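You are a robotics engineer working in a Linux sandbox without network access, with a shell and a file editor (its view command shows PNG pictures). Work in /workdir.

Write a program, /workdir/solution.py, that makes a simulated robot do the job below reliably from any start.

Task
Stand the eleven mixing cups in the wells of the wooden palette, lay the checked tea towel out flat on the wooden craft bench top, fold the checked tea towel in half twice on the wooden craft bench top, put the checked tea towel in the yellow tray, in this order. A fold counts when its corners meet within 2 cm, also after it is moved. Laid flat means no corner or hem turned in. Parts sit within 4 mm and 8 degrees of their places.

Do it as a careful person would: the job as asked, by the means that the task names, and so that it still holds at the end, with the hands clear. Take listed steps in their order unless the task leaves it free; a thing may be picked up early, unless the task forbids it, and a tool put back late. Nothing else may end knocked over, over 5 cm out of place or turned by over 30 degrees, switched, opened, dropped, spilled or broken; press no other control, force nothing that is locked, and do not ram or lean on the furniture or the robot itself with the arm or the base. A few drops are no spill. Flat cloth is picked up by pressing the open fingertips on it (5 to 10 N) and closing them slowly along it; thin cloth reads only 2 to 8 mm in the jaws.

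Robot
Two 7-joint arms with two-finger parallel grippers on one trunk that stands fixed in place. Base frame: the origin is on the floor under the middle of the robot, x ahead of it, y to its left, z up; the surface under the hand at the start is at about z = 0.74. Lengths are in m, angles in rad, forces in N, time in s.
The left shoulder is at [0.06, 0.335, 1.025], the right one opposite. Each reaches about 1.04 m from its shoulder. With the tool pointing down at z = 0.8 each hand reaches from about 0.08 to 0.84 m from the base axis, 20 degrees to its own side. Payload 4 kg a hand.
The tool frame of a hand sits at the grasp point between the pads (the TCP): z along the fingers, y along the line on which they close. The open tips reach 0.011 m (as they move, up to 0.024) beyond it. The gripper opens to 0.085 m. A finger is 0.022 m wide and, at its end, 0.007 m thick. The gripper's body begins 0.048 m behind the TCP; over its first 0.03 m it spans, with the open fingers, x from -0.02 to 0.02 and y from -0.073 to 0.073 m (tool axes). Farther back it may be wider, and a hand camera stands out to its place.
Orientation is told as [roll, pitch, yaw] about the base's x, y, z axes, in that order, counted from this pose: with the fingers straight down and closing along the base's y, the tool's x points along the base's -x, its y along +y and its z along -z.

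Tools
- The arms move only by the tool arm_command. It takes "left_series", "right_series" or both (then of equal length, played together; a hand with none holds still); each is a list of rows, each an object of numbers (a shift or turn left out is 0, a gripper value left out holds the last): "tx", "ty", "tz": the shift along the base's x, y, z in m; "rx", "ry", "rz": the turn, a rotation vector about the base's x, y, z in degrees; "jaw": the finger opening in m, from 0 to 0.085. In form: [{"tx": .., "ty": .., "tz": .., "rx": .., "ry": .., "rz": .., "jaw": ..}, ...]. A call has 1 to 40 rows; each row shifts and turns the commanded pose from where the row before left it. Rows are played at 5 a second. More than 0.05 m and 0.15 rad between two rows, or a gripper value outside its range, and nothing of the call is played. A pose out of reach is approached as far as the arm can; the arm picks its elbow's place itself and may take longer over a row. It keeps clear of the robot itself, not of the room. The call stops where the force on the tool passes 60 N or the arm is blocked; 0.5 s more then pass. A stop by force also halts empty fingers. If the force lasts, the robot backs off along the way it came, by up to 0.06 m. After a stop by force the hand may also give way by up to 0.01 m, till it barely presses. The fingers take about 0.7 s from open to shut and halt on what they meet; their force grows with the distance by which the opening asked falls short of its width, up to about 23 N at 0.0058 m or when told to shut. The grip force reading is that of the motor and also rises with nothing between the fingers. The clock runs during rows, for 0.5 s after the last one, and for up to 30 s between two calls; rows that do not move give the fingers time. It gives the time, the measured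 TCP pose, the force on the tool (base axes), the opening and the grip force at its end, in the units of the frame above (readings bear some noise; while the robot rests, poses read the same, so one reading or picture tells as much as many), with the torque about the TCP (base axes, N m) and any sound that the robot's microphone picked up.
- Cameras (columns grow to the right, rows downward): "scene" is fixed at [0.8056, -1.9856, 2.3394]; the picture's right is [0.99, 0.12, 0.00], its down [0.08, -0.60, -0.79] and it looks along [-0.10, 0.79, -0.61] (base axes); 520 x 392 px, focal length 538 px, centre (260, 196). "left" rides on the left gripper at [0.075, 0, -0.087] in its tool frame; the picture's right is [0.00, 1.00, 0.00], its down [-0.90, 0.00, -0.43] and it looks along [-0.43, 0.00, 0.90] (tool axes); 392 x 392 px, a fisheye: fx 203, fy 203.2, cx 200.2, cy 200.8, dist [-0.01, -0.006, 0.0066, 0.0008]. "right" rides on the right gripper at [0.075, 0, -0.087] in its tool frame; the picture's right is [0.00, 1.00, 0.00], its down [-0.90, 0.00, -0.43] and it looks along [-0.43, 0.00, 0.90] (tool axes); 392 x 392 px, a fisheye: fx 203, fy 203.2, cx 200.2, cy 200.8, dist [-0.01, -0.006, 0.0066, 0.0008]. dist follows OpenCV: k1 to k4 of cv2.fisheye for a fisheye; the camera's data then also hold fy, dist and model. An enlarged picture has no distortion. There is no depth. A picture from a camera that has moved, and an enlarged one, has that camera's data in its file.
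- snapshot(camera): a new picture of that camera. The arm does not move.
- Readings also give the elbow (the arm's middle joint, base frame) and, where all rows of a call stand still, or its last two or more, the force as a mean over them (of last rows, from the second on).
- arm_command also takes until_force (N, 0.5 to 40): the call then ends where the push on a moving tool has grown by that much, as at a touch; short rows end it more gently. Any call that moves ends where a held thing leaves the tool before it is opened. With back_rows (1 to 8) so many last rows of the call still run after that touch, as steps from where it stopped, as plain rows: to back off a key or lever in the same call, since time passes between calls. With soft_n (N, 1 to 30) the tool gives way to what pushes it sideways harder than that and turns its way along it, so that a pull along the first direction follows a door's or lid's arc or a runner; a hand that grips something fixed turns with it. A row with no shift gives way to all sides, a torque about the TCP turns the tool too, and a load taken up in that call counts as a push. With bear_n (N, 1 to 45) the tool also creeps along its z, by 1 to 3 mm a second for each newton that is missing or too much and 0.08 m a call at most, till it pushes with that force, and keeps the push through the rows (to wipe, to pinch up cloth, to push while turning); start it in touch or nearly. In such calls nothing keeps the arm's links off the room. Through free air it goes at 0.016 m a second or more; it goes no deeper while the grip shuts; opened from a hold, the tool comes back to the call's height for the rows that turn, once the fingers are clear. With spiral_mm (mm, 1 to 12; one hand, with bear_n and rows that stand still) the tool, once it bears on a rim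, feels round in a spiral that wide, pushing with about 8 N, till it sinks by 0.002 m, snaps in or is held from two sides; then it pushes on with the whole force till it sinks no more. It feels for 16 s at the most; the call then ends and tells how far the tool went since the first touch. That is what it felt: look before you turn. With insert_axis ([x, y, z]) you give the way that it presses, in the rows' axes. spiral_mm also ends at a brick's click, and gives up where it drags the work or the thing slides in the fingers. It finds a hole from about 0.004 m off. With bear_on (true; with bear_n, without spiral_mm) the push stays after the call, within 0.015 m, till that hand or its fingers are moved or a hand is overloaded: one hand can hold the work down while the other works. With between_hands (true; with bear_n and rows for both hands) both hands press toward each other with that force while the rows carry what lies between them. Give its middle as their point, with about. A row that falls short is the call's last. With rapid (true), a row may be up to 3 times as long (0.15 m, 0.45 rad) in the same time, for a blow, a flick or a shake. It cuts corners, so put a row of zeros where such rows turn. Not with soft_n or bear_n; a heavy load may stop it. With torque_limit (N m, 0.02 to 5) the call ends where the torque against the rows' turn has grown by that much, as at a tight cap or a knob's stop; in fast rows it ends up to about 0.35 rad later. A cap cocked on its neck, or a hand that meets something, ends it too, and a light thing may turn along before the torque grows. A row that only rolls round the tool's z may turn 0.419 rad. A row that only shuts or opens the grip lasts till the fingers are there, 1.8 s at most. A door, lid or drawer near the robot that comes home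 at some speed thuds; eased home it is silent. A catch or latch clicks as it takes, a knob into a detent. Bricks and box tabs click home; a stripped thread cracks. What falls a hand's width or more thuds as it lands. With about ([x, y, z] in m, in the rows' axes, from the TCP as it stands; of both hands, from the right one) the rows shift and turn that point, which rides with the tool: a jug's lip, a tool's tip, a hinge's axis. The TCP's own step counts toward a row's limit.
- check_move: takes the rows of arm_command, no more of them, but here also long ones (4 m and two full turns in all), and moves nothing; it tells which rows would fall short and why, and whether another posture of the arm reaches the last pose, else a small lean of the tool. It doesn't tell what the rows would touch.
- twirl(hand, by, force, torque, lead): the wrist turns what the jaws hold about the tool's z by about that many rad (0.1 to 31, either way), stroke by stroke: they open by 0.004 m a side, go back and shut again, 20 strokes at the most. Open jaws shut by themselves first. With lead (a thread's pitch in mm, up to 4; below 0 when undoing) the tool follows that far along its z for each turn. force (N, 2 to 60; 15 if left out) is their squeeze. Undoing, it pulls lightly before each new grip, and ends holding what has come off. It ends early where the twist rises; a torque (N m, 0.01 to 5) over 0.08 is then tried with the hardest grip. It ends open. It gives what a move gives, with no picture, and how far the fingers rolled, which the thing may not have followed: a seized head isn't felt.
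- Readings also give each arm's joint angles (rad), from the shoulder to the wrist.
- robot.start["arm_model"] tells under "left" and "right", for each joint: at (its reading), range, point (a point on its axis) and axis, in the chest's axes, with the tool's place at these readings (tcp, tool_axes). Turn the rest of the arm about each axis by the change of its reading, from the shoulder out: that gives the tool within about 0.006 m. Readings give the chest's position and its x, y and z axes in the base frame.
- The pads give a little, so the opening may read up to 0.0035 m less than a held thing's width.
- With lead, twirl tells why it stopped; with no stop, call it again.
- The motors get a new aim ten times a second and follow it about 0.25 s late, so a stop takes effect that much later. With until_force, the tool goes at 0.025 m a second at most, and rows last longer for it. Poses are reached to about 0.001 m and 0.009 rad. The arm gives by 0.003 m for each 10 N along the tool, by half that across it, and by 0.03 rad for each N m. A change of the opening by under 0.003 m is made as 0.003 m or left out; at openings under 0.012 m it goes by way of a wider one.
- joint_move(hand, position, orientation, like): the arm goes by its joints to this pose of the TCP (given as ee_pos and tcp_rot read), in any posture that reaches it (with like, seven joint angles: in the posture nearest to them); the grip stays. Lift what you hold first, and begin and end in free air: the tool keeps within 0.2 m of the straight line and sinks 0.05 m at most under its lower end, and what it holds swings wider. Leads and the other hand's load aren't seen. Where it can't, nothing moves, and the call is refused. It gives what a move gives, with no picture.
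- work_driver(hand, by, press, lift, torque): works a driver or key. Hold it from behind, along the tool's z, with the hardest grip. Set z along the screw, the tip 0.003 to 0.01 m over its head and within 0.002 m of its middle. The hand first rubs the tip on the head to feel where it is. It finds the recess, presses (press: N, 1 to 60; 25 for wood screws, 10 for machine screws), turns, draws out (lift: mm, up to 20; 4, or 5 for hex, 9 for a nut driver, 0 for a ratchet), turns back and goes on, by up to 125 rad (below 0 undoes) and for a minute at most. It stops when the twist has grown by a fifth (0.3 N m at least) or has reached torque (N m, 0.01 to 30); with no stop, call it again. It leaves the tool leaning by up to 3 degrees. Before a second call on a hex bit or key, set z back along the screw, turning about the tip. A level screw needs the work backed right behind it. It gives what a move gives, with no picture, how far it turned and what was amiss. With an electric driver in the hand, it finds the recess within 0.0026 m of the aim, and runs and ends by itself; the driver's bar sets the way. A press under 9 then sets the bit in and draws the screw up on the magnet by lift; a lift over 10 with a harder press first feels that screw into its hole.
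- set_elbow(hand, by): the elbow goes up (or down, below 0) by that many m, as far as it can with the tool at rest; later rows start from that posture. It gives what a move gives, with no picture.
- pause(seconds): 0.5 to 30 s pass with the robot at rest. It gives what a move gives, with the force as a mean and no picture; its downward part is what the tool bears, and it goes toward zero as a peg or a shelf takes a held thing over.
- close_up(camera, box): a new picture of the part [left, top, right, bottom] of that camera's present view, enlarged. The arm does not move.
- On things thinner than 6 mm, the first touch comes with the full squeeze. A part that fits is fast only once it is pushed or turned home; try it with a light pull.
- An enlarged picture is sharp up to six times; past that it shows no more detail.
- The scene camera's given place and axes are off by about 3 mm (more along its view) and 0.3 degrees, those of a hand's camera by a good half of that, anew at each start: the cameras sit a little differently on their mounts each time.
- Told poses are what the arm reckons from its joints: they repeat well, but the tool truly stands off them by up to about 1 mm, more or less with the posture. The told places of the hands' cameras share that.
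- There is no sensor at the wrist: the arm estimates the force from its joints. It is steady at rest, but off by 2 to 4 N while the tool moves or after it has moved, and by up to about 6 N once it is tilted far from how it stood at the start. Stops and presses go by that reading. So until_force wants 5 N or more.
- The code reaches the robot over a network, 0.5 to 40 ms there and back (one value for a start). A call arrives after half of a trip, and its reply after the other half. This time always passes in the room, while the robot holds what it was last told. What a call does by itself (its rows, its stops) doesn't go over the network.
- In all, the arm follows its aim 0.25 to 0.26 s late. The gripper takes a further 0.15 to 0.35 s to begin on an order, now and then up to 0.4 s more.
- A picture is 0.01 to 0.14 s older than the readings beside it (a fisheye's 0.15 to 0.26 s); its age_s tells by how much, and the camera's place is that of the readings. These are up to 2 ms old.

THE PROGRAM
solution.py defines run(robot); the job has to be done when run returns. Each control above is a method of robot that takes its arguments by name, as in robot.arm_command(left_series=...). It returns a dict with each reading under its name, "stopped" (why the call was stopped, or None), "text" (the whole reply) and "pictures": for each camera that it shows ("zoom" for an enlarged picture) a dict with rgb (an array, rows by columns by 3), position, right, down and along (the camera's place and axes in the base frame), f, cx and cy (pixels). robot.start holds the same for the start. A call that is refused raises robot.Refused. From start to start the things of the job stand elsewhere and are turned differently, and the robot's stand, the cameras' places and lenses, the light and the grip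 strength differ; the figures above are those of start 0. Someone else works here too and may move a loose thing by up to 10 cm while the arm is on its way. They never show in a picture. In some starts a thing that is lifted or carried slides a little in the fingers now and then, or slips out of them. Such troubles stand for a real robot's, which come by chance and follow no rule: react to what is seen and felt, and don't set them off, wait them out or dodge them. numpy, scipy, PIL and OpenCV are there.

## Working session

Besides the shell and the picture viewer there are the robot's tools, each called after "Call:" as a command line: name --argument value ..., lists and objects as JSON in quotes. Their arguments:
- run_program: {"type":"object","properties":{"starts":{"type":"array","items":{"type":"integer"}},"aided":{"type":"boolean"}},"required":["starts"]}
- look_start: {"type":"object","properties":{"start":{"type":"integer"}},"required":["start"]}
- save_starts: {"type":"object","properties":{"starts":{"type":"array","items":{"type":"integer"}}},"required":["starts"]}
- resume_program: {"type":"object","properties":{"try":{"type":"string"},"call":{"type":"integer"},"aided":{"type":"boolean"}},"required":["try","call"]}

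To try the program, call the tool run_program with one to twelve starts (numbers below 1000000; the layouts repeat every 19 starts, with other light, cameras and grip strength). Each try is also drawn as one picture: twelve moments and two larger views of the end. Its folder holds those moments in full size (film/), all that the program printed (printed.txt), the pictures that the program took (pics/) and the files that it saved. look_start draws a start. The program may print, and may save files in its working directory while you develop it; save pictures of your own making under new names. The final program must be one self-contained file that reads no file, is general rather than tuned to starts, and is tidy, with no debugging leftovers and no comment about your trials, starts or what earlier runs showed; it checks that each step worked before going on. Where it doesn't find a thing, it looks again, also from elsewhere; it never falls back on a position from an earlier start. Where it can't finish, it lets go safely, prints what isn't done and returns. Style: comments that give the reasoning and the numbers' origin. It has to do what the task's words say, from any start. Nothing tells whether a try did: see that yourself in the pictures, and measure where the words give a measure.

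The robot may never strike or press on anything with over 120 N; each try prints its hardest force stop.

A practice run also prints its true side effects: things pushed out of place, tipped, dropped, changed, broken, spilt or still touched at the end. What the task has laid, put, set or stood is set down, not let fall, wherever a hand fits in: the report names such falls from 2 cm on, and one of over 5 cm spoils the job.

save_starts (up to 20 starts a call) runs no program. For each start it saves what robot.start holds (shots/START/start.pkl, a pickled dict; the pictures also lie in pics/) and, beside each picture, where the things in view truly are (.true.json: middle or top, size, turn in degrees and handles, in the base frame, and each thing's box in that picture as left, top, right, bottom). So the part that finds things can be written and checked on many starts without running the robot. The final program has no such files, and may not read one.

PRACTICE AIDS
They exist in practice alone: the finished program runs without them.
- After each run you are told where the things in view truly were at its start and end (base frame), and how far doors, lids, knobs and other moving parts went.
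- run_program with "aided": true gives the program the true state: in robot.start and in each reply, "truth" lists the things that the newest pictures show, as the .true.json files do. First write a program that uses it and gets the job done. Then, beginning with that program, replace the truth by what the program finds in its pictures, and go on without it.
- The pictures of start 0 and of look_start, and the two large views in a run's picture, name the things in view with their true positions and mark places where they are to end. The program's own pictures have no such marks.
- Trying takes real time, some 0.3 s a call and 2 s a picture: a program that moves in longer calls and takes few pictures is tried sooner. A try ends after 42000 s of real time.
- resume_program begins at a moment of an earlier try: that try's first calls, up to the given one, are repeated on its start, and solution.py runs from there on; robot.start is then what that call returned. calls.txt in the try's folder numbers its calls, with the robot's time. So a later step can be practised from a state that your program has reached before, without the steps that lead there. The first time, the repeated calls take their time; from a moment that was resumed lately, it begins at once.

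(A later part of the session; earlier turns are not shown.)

View /workdir/view/m.jpg

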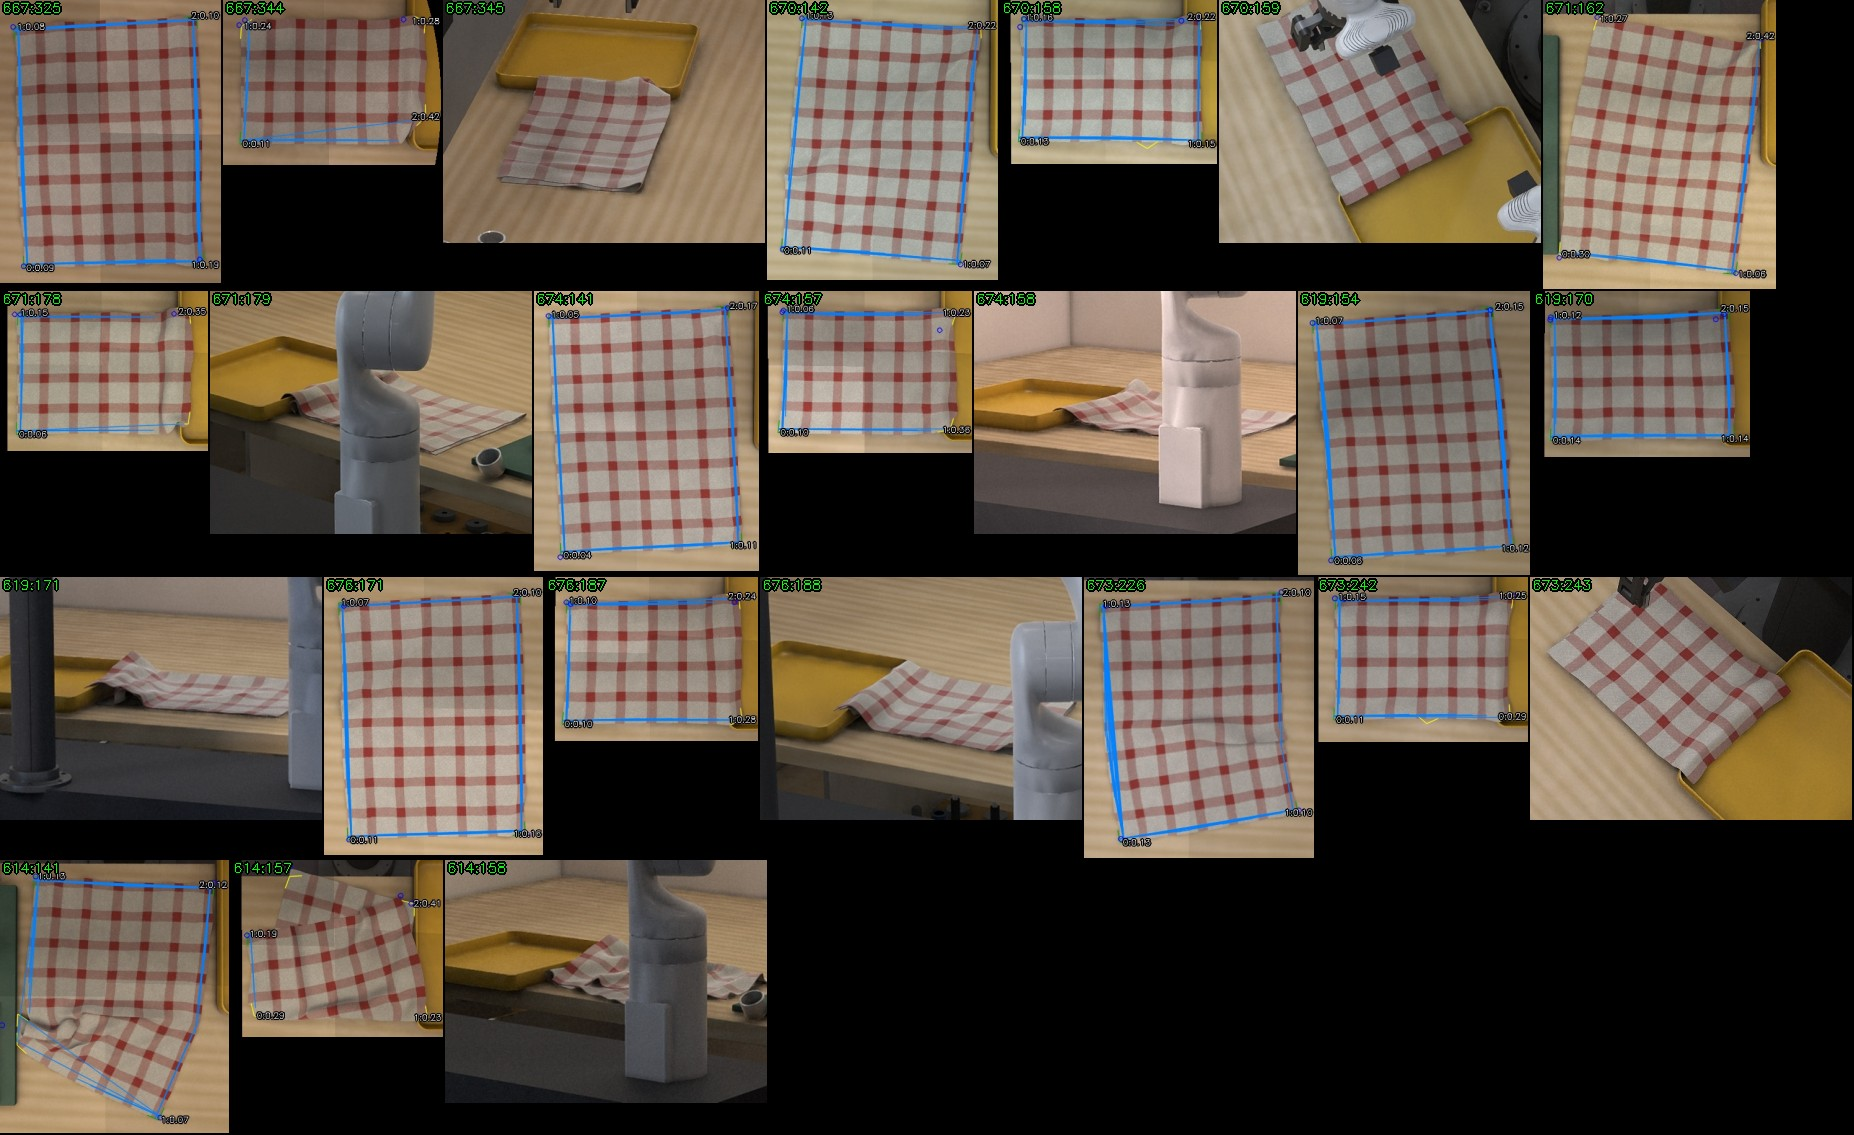

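```bash
cd /workdir
cp -r src src_bak16; cat dev/layers.py; for r in 019 026 027 036; do echo "## $r"; python3 dev/layers.py $r; done; sed -n '/^def fold_again/,/^def put_in_tray/p' src_bak9/p8*; sed -n '/    def pinch(/,/    def check_hold/p' src_bak9/p7*; sed -n '/    def pinch(/,/    def check_hold/p' src_bak8/p7*
```

```text
# true corners of each packet relative to the top one, in layer order; with the pinch readings
import sys,glob,re,numpy as np
from numpy import array
np.set_printoptions(linewidth=200,suppress=True,legacy='1.25')
def C(l): return np.array(eval(l[l.index('[['):l.index(']]')+2]))
for d in sorted(sum((glob.glob(f'/workdir/runs/{r}_*') for r in sys.argv[1:]),[])):
    L=open(d+'/log.txt').read().splitlines()
    for i,l in enumerate(L):
        if '== fold 2' not in l: continue
        s=C([x for x in L[:i] if 'TRUE' in x][-1]); k=max(np.argsort(s[:,1])[:2],key=lambda k:s[k,2]); o=[k,k^1,k^2,k^3]
        R=L[i+1:i+25]; R=R[:next((j for j,x in enumerate(R) if 'RESULT' in x or 'TROUBLE' in x),25)]
        T=[C(x)[o] for x in R if 'TRUE' in x]; P=[eval(x.split('pinched')[1]) for x in R if 'pinched' in x]; W=[eval(x.split('lifted')[1]) for x in R if 'lifted' in x]
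        W+=[eval(x[x.rindex('['):]) for x in R if ' tips ' in x]
        if len(T)<3: continue
        far=np.argsort([-p[1][0] for p in P[0]]); f=lambda a:' '.join(f'{v*1000:3.0f}' for v in a)
        g=np.linalg.norm(T[-1][:,None]-T[-1],axis=-1).max()
        print(d[-12:].replace('_start','/'),l.split()[0][1:].rjust(3),f'g{g*1000:3.0f} w',' '.join('/'.join(f'{w[j]*1000:.1f}' for j in far) for w in [[p[2] for p in P[0]]]+W[:2]),'F','/'.join(f'{P[0][j][3][2]:2.0f}' for j in far),'| hang dz',f(T[0][1:,2]-T[0][0,2]),'| v',f(T[-1][1:,1]-T[-1][0,1]),'| u',f(T[-1][1:,0]-T[-1][0,0]))
## 019
/019/81  29 g 12 w 5.9/7.7 3.3/5.5 3.3/5.3 F  8/ 9 | hang dz -15 -16 -14 | v  -9  -8   0 | u   2   2   0
## 026
026/570 441 g 16 w 5.3/5.5 4.3/4.3 4.3/4.3 F 10/ 9 | hang dz -14 -26 -21 | v  -6  -3   9 | u  -8  -4  -7
026/574 376 g 62 w 5.1/8.0 4.8/7.0 4.8/7.0 F  8/ 9 | hang dz   1 -54 -10 | v   8 -22   9 | u  -7  47  -5
026/578 320 g 65 w 6.0/6.8 6.0/5.6 4.8/5.2 F  9/11 | hang dz -15 -12  27 | v -11  10  46 | u  -2   9 -33
## 027
027/609 166 g 44 w 3.1/4.3 3.1/4.3 3.1/3.9 F  9/ 9 | hang dz -35  -9  -6 | v -32  -1  10 | u  11   2  -2
027/612 138 g 26 w 9.9/4.4 3.5/4.4 3.5/4.4 F  9/ 9 | hang dz  -4  -3  -1 | v   1   7  18 | u  -3 -10 -18
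027/614 124 g 10 w 4.0/4.4 3.5/4.4 3.5/4.4 F 10/ 9 | hang dz -14 -18 -16 | v   2   3   9 | u  -4   2  -4
027/616 199 g 24 w 9.5/6.5 6.1/3.4 3.0/3.4 F 10/11 | hang dz -13 -18 -15 | v -10  -4   4 | u -22   1  -2
027/617 209 g 30 w 4.7/4.0 4.0/3.5 4.0/3.5 F  9/ 9 | hang dz  -7 -31 -10 | v  -2  -7   3 | u   3  27  -1
027/619 149 g280 w 55.2/52.4 55.2/54.7 55.2/54.7 F -1/ 4 | hang dz  -2  -2   0 | v  -3 277 273 | u  -2   7   8
027/624 191 g 43 w 9.7/3.9 9.4/3.9 9.0/3.9 F  9/10 | hang dz  -7 -21   3 | v  -2 -10  31 | u   4  -6   6
027/626 228 g302 w 58.9/68.8 61.2/60.0 61.2/59.7 F  4/-2 | hang dz  -3  -3  -3 | v -10 278 287 | u  17 -36 -38
027/633 213 g 13 w 4.8/5.3 4.4/4.8 4.4/4.8 F 10/ 8 | hang dz  -9  -8  -7 | v  -2   2  11 | u  -1   2  -1
## 036
036/648 446 g 31 w 5.1/3.5 2.7/3.5 2.7/3.5 F  8/10 | hang dz -20  -8  -4 | v -10   5  18 | u   3  -4 -11
036/649 360 g 16 w 6.5/5.3 3.2/4.3 3.2/4.3 F  8/12 | hang dz -17 -11  -9 | v  -9   3   7 | u  -3  -6  -6
036/653 422 g 30 w 2.8/5.6 2.8/2.8 2.8/2.8 F  9/ 9 | hang dz  -7 -39  -6 | v  -5  12  15 | u  -2  22  -8
036/653 649 g 99 w 4.8/8.7 2.8/8.1 2.8/2.5 F  8/ 9 | hang dz -39 -33 -12 | v -36  35  -3 | u  50  93   6
036/654 344 g 35 w 4.4/4.4 4.0/4.4 4.0/4.4 F 10/ 9 | hang dz -24  -7  -6 | v -19   6  14 | u   3  -4  -9
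036/654 570 g 23 w 4.0/5.2 4.0/4.8 4.0/4.8 F  9/10 | hang dz  -8 -12  -4 | v  -3   0  19 | u   3   3  -1
036/656 357 g 33 w 3.2/7.7 3.2/4.1 3.2/4.1 F  8/ 9 | hang dz  19  18  18 | v  16  32  22 | u  -6  -8  -9
036/656 484 g 34 w 4.4/6.0 4.4/3.2 4.4/3.2 F 10/ 8 | hang dz -14 -21  -3 | v  -9 -11  20 | u  13  12  -1
036/656 628 g 23 w 6.5/7.1 4.4/4.1 4.1/4.1 F  9/ 9 | hang dz -13 -19  -8 | v  -7 -10  12 | u   2   5   0
036/657 341 g 14 w 5.6/7.2 3.6/4.4 3.2/4.4 F  9/ 9 | hang dz  -7  -8  -5 | v   1   3  12 | u  -2   2  -3
036/657 658 g 47 w 6.4/3.2 3.2/3.2 3.2/3.2 F  9/10 | hang dz -33  -3  -4 | v -31   4  14 | u   9   2  -6
036/658 400 g 28 w 4.8/4.0 3.2/3.6 3.2/3.6 F  9/10 | hang dz  -3 -21  -8 | v   4 -12  13 | u  -1   9  -3
036/658 573 g 29 w 5.2/3.6 4.8/3.6 4.8/3.6 F  9/10 | hang dz -17  -9  -6 | v -12  -1  14 | u   5   7  -7
036/659 333 g 24 w 8.0/7.6 7.6/5.7 7.6/5.7 F  9/10 | hang dz  -1 -13   5 | v   0 -10  13 | u   6   2  -5
036/661 486 g 17 w 3.2/6.1 3.2/3.5 3.2/3.5 F  9/ 8 | hang dz -19 -21 -19 | v -16 -13  -5 | u   5   1   0
036/662 342 g 30 w 4.8/7.2 3.2/4.0 3.2/3.6 F  9/ 9 | hang dz  -4 -35  -2 | v  -1   0  16 | u   5  16  -9
036/662 637 g 32 w 5.6/5.6 3.6/3.6 3.6/3.6 F  8/ 8 | hang dz -23  -7  -8 | v -14   5  13 | u   9  -1  -9
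036/663 446 g 25 w 4.8/3.6 4.8/3.6 4.8/3.6 F  9/ 8 | hang dz   9  -3 -17 | v   5  14  -9 | u -13  -8   2
036/663 661 g 30 w 4.4/4.8 4.4/3.6 4.0/3.6 F  9/ 9 | hang dz -20   2  -8 | v -13   7  13 | u   5  -3 -10
def fold_again(hands, strip):
    """Towards the tray. It takes a wide pinch to get hold of the lower layer too."""
    ends = np.array([strip.find((along, TOWEL_WIDTH / 2)) for along in (0.03, TOWEL_LENGTH / 2 - 0.035)])
    end = np.array([ends[:, 0].mean(), max(hands.lane.right_y + 0.235, -0.08)])
    log('== fold 2', (1000 * (ends - strip.view.box.centre) @ strip.axes.T).round().tolist())  # DEV
    middle, _ = fold(hands, ends, 0.072, TOWEL_WIDTH / 2, end, direction(90), 25)
    packet = replace(strip, size=strip.size / (1, 2))
    return packet.seen_in(hands.look(middle, 0.3, CLOTH_Z + 3 * LAYER))


def put_in_tray(hands, view):
    def pinch(self, grips):
        """Press the open tips on the cloth and shut them slowly. At a hem the hand moves inward
        as they shut, so that the inner finger stands still and pins the towel where it lies."""
        arms = self.arms
        self.approach(grips)
        steps = round(max(grip.opening for grip in grips) / 0.005)
        pressing = 6 + round(max(grip.top for grip in grips) / 0.003)  # it creeps 3 mm a row
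        series = {}
        for grip in grips:
            widths = np.linspace(grip.opening, 0, steps + 1)[1:]
            # A row without any shift would wait a second for the fingers.
            shift = at_height(grip.inward * grip.opening / 2 / steps, -0.0001)
            closing = [dict(zip(ROW_KEYS, shift.tolist()), jaw=width) for width in widths.tolist()]
            series[f"{grip.hand}_series"] = [{"jaw": grip.opening}] * pressing + closing + [{"jaw": 0}] * 3
        stopped = arms.call("arm_command", **series, bear_n=PINCH_FORCE)["stopped"]
        for grip in grips:
            arms.resync(grip.hand)
            self.held[grip.hand] = grip
        log('pinched', [(g.hand, g.point, arms.opening(g.hand), arms.force(g.hand), arms.aim[g.hand][2]) for g in grips])  # DEV
        if stopped:
            self.let_go(grip.hand for grip in grips)
            raise Slipped(stopped)
        self.check_hold(0.0013)
        arms.shift([grip.hand for grip in grips], z=0.02, step=0.011)
        log('  lifted', [arms.opening(g.hand) for g in grips])  # DEV
        self.check_hold(0.0013)
        self.drawn = np.zeros(2)

    def check_hold(self, least=0.0005):
    def pinch(self, grips):
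        """Press the open tips on the cloth and shut them slowly. The hand moves inward as
        they shut, so that the inner finger stands still and pins the towel where it lies."""
        arms = self.arms
        self.approach(grips)
        steps = round(max(grip.opening for grip in grips) / 0.005)
        pressing = 6 + round(max(grip.top for grip in grips) / 0.003)  # it creeps 3 mm a row
        series = {}
        for grip in grips:
            widths = np.linspace(grip.opening, 0, steps + 1)
            # Wide jaws lengthen faster than the hand gives way, so it draws back by most of that.
            # And a row without any shift would wait a second for the fingers.
            back = np.maximum(0.7 * np.diff(tip_length(widths)) - 0.0002, 0) - 0.0001
            shifts = at_height(grip.inward, 0) * grip.opening / 2 / steps \
                - np.outer(back, tool_axes(arms.aim[grip.hand])[:, 2])
            closing = [dict(zip(ROW_KEYS, shift), jaw=width)
                       for width, shift in zip(widths[1:].tolist(), shifts.tolist())]
            series[f"{grip.hand}_series"] = [{"jaw": grip.opening}] * pressing + closing + [{"jaw": 0}] * 3
        arms.call("arm_command", **series, bear_n=PINCH_FORCE)
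        for grip in grips:
            arms.resync(grip.hand)
            self.held[grip.hand] = grip
        log('pinched', [(g.hand, g.point, arms.opening(g.hand), arms.force(g.hand), arms.aim[g.hand][2]) for g in grips])  # DEV
        self.check_hold(0.0013)
        arms.shift([grip.hand for grip in grips], z=0.02, step=0.011)
        log('  lifted', [arms.opening(g.hand) for g in grips])  # DEV
        self.check_hold(0.0013)
        self.drawn = np.zeros(2)

    def check_hold(self, least=0.0005):
```

```bash
cd /workdir && for r in 037 038 039 040 044 045 048 050 053 056 057; do d=$(ls -d runs/${r}_start* | head -1); echo "#### $d"; grep "MOVED\|STACK\|RESULT" $d/log.txt | sed 's/^\[[^]]*\] //' | cut -c1-150 | head -24; done
```

```text
#### runs/037_start658
MOVED down y [0 0 0 0] x [0 0 0 0] w [72.4, 72.4] F [-1, 2] tip [5.0, 7.3]
MOVED pressed y [0 0 0 0] x [2 2 3 2] w [72.0, 73.2] F [8, 9] tip [1.7, 3.0]
MOVED 0 y [ 8  8 -3 -3] x [1 2 6 6] w [60.0, 62.0] F [2, 2] tip [2.0, 3.7]
MOVED 2 y [16 15 -7 -7] x [1 2 9 9] w [50.4, 51.6] F [9, 10] tip [1.8, 2.9]
MOVED 4 y [ 24  22 -11 -11] x [-1  0 11 10] w [39.6, 40.4] F [10, 9] tip [2.0, 2.9]
MOVED 6 y [ 31  28 -16 -17] x [-1  0 11 11] w [28.8, 29.2] F [10, 10] tip [1.9, 3.2]
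MOVED 8 y [ 37  34 -21 -21] x [-2  0 12 11] w [18.4, 18.4] F [9, 10] tip [2.3, 2.8]
MOVED 10 y [ 43  37 -21 -21] x [-2  0 15 14] w [8.8, 9.2] F [10, 10] tip [2.4, 3.0]
MOVED 12 y [ 55  38 -22 -23] x [-3  0 15 14] w [3.6, 3.6] F [9, 10] tip [2.3, 3.0]
#### runs/038_start658
MOVED arch y [ 28  26 -24 -25] x [1 1 5 4] w [19.6, 20.0] F [9, 11] tip [2.2, 2.8]
MOVED up y [ 23  22 -21 -21] x [4 5 4 4] w [19.2, 19.2] F [-1, 0] tip [4.0, 6.6]
MOVED shut y [ 28  26 -20 -29] x [ 4  5 12  6] w [3.6, 3.2] F [-1, -1] tip [4.3, 8.1]
STACK hang gap 50 u [ 1 26  1] v [10 16 15] z [ -5 -40  -5] w [3.6, 3.2]
STACK lay2 gap 60 u [ 0 25 -2] v [  5 -21  33] z [-3 -1 -3] w [3.6, 3.2]
STACK lay3 gap 54 u [ 0 24 -5] v [  1 -27  19] z [-8 -6 -7] w [3.6, 3.2]
STACK lay5 gap 54 u [ 1 25 -5] v [  0 -28  17] z [-8 -6 -7] w [3.6, 3.2]
STACK lay7 gap 51 u [ 0 24 -7] v [ -1 -30  11] z [-9 -7 -7] w [3.6, 3.2]
STACK left gap 51 u [ 0 24 -7] v [ -1 -30  11] z [-9 -7 -7] w [29.6, 30.4]
#### runs/039_start658
MOVED arch y [ 32  30 -28 -28] x [1 2 4 4] w [10.0, 10.8] F [9, 10] tip [2.2, 3.0]
MOVED up y [ 28  27 -27 -28] x [2 3 3 2] w [9.2, 10.0] F [-2, 0] tip [20.1, 22.8]
#### runs/040_start658
MOVED arch y [ 35  31 -23 -24] x [-1  1  6  5] w [12.8, 11.6] F [10, 10] tip [2.2, 2.9]
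MOVED up y [ 33  29 -23 -28] x [-1  1  5  0] w [13.2, 10.4] F [-1, -1] tip [16.4, 20.0]
MOVED shut y [ 33  30 -23 -31] x [-1  1  5 -2] w [3.6, 3.6] F [-1, -1] tip [16.6, 20.2]
STACK hang gap 44 u [ 4 21 -4] v [ 8 12 14] z [ -8 -37  -2] w [3.6, 3.6]
STACK left gap 48 u [ 3 24 -3] v [ -2 -27  13] z [-8 -5 -6] w [30.4, 29.6]
#### runs/044_start654
RESULT [ 6. 13.] share 0.507 body [1. 3.] box [3. 5.]
RESULT est 17.9
RESULT [10. 13. 21.] share 0.252 body [ 1. -0.] box [4. 6.]
#### runs/045_start654
RESULT [ 8. 13.] share 0.507 body [1. 3.] box [2. 6.]
RESULT est 31.7
RESULT [ 11.  22. 197.] share 0.258 body [ 7. -3.] box [27.  6.]
RESULT est 31.0
RESULT [ 11.  22. 197.] share 0.259 body [ 7. -3.] box [28.  7.]
RESULT est 39.3
RESULT [ 12.  28. 186.] share 0.263 body [11. -6.] box [19. -2.]
RESULT est 38.9
RESULT [ 12.  28. 186.] share 0.265 body [12. -5.] box [20. -1.]
#### runs/048_start654
#### runs/050_start654
RESULT [ 8. 13.] share 0.508 body [1. 4.] box [2. 6.]
RESULT est 17.2
RESULT [12. 21. 46.] share 0.248 body [-2.  1.] box [1. 5.]
RESULT est 16.5
RESULT [12. 21. 46.] share 0.248 body [-2.  1.] box [0. 6.]
RESULT est 30.1
RESULT [14. 26. 52.] share 0.25 body [ 1. -2.] box [5. 2.]
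RESULT est 4.1
RESULT [14. 26. 54.] share 0.251 body [ 2. -1.] box [5. 2.]
#### runs/053_start654
RESULT [ 7. 13.] share 0.507 body [1. 2.] box [2. 7.]
RESULT est 19.9
RESULT [ 8. 31. 51.] share 0.26 body [4. 3.] box [15.  7.]
#### runs/056_start658
MOVED stroke1 y [ 32  31 -25 -27] x [0 1 6 5] w [19.2, 18.0] F [9, 10] tip [2.1, 3.3]
MOVED down again y [ 26  25 -23 -25] x [1 2 4 3] w [74.8, 75.2] F [0, 2] tip [4.9, 5.9]
MOVED pressed y [ 26  25 -22 -24] x [1 2 5 3] w [76.4, 76.4] F [9, 9] tip [1.8, 3.3]
MOVED 25 y [ 54  54 -45 -47] x [ 0  0 10  8] w [22.8, 23.2] F [8, 9] tip [2.2, 3.4]
MOVED 12 y [ 61  59 -52 -55] x [0 1 8 6] w [11.6, 12.0] F [9, 10] tip [2.2, 3.6]
MOVED 0 y [ 61  60 -52 -61] x [0 0 8 4] w [8.4, 6.4] F [9, 9] tip [2.3, 3.7]
MOVED lifted y [ 63  62 -60 -69] x [-2 -1 -1 -5] w [8.4, 4.4] F [-2, 0] tip [14.6, 19.2]
STACK hang gap 31 u [-4  3 -4] v [12 17 19] z [ -6 -26 -13] w [4.8, 4.4]
STACK laid gap 23 u [ 0  8 -2] v [ -2 -18   3] z [-7 -8 -8] w [4.8, 4.4]
STACK left gap 22 u [ 0  9 -1] v [  0 -16   4] z [-7 -8 -8] w [30.0, 30.4]
STACK end gap 22 u [ 0  9 -1] v [  0 -16   4] z [-7 -8 -8] w [84.8, 85.2]
#### runs/057_start658
MOVED stroke1 y [ 32  30 -25 -27] x [0 1 5 4] w [18.0, 18.0] F [9, 10] tip [2.1, 3.2]
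MOVED down again y [ 23  22 -20 -22] x [4 5 4 2] w [75.2, 75.2] F [-2, 0] tip [4.6, 6.1]
MOVED pressed y [ 25  24 -20 -21] x [5 5 8 7] w [67.2, 76.0] F [12, 8] tip [1.8, 3.6]
MOVED 25 y [ 51  49 -45 -46] x [5 5 7 6] w [24.0, 22.8] F [8, 9] tip [2.2, 3.7]
MOVED 12 y [ 57  56 -48 -58] x [4 5 7 3] w [12.0, 11.6] F [10, 10] tip [2.3, 3.9]
MOVED 8 y [ 58  57 -49 -59] x [4 4 8 4] w [6.4, 10.4] F [11, 10] tip [2.3, 4.0]
MOVED lifted y [ 60  59 -47 -56] x [4 4 6 3] w [6.4, 8.8] F [0, -2] tip [14.8, 20.2]
STACK up gap 35 u [1 3 5] v [19 27 30] z [ -6 -22 -18] w [6.4, 8.8]
STACK hang gap 31 u [1 1 0] v [12 19 21] z [ -7 -24 -20] w [6.0, 8.8]
STACK laid gap 21 u [ 2  1 -3] v [ -6 -19  -4] z [ -7 -10  -9] w [6.0, 8.8]
STACK left gap 23 u [ 1  2 -3] v [ -5 -21  -6] z [-6 -9 -8] w [30.0, 30.0]
STACK end gap 23 u [ 1  2 -3] v [ -5 -21  -6] z [-6 -9 -8] w [85.2, 85.2]
```

```bash
cd /workdir; sed -n '/^def fold_again/,/^def put_in_tray/p' src_bak14/p8*; sed -n '/== fold 2/,$p' runs/053_start654/log.txt | grep -v "\] look" | sed 's/array//g; s/, /,/g; s/0\././g' | cut -c1-200; python3 dev/flow.py 0.7 runs/053_start654/v*.jpg
```

```text
def fold_again(hands, strip):
    """Hang the strip by its right end, lay its tail towards the left and bring that end back on
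    to it, so that the fold faces the tray. The gripped half thus keeps the same side up: turned
    over, the grips' creases would make its corners stand up."""
    (away, left), opening, reach = strip.axes, 0.05, dev_choice('reach')
    corners = np.array([strip.view.corner_facing(out, -left) for out in (-away, away)])
    pins = corners + np.outer([dev_choice('inset2'), -0.03], away) + reach * left
    log('== fold 2', corners, pins)  # DEV
    # A pinch from above would squeeze the lower layer out. So the inner fingers pin both layers,
    # and the outer ones start on the bare bench and sweep both hems up against them. That works
    # only upright, but at the far end the layers are joined, and that hand leans to make room.
    grips = [Grip(hand, pin - opening / 2 * left, away, left, opening,
                  heading=bearing(away) + turn, lean=lean, step=0.0015)
             for hand, pin, turn, lean in zip(HANDS, pins, (-180, 0), (0, -10))]

    def paths(points, *stations):
        """Through (leftward shift, height). High up, the near hand leans clear of the far arm."""
        return {grip.hand: [replace(grip, point=point + shift * left, opening=0.0, step=0.0,
                                    lean=grip.lean or -90 * height).pose(height)
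                            for shift, height in stations] for grip, point in zip(grips, points)}

    hanging, half = TOWEL_WIDTH - reach, TOWEL_WIDTH / 2 - reach
    start = pins + (HANG_Y - pins[0, 1]) * left
    lifting = paths(start, (0.0, 0.1), (0.0, hanging + 0.025))
    laying = paths(start, (0.02, hanging + 0.004), (0.08, hanging - 0.03), (0.25, half), (0.18, half - 0.01))
    if not hands.can_pinch(grips, {hand: lifting[hand] + laying[hand] for hand in HANDS}):
        raise Trouble("the two hands find no room on the strip")
    hands.pinch(grips)
    hands.carry(lifting)
    both_shots(hands.arms, 'hang')  # DEV
    hands.carry(laying)
    tail = np.array([hands.glance(hand, spot).corner_facing(out, -left)
                     for hand, spot, out in zip(HANDS, start + 0.05 * left, (-away, away))])
    moved = (tail - corners) @ strip.axes.T
    moved[1, 0] = moved[0, 0]  # the hands keep their distance
    log('tail', tail, moved)  # DEV
    hands.carry(paths(pins + moved @ strip.axes, (0.035, 0.055), (0.0, 0.014)))
    both_shots(hands.arms, 'over')  # DEV
    hands.let_go(HANDS)
    hands.arms.settle(); both_shots(hands.arms, 'left')  # DEV
    packet = replace(strip, size=strip.size / (1, 2))
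    return packet.seen_in(hands.look(tail.mean(axis=0) + TOWEL_WIDTH / 4 * left, 0.3, CLOTH_Z + 3 * LAYER))


def put_in_tray(hands, view):
[26 455s 645r] == fold 2 [[ .3749 -.1771]
 [ .5697 -.1738]] [[ .4224 -.1395]
 [ .5392 -.1372]]
[30 467s 753r] pinched [('left',([ .4228,-.1645]),.0032,([-.5,-2.4, 8. ]),.7658),('right',([ .5395,-.1622]),.0092,([-1. ,-1.3, 9.2]),.7666)]
[32 467s 758r]   TRUE shut [[.373,.124,.742],[.373,.117,.741],[.384,-.161,.746],[.381,-.137,.771]] .46 .771
[33 469s 790r]   lifted [.0028,.0092]
[34 472s 858r]   tips [([ .4222,-.0994, 1.0253]),([ .5376,-.0971, 1.0237])] [.0028,.0092]
[34 472s 858r]   TRUE carried [[.387,-.115,.761],[.397,-.113,.764],[.382,-.115,1.012],[.375,-.093,1.039]] .08 1.053
[36 472s 862r]   TRUE hang [[.381,-.104,.762],[.395,-.108,.763],[.382,-.115,1.012],[.375,-.093,1.039]] .08 1.053
[37 477s 972r]   tips [([.4195,.0809,.8405]),([.5357,.0829,.8418])] [.0028,.0092]
[37 477s 972r]   TRUE carried [[.359,-.043,.741],[.387,-.065,.741],[.377,.065,.838],[.377,.086,.864]] .3 .865
[40 479s 1002r] tail [[ .3606 -.0547]
 [ .5553 -.0664]] [[-.0127  .1226]
 [-.0127  .1076]]
[41 481s 1052r]   tips [([ .4082,-.0177, .7535]),([ .5257,-.0301, .7564])] [.0028,.0092]
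[41 481s 1052r]   TRUE carried [[.36,-.046,.741],[.387,-.066,.741],[.367,-.034,.758],[.37,-.013,.785]] .27 .785
[43 481s 1057r]   TRUE over [[.36,-.046,.741],[.387,-.066,.741],[.366,-.033,.757],[.37,-.013,.785]] .27 .785
[48 485s 1096r]   TRUE left [[.36,-.046,.741],[.386,-.067,.741],[.364,-.039,.743],[.362,-.032,.769]] .27 .77
[55 489s 1116r]   TRUE  [[.36,-.046,.741],[.386,-.067,.741],[.364,-.039,.743],[.362,-.032,.769]] .27 .77
[55 489s 1116r]   layers [[2.0,2.0],[.0,-18.0],[.0,-1.0]]
[55 489s 1116r] RESULT est 19.9
[55 489s 1116r] RESULT [ 8. 31. 51.] share .26 body [4. 3.] box [15.  7.]
[55 489s 1116r]   layers [[2.0,2.0],[.0,-18.0],[.0,-1.0]]
(552, 1899, 3)
```

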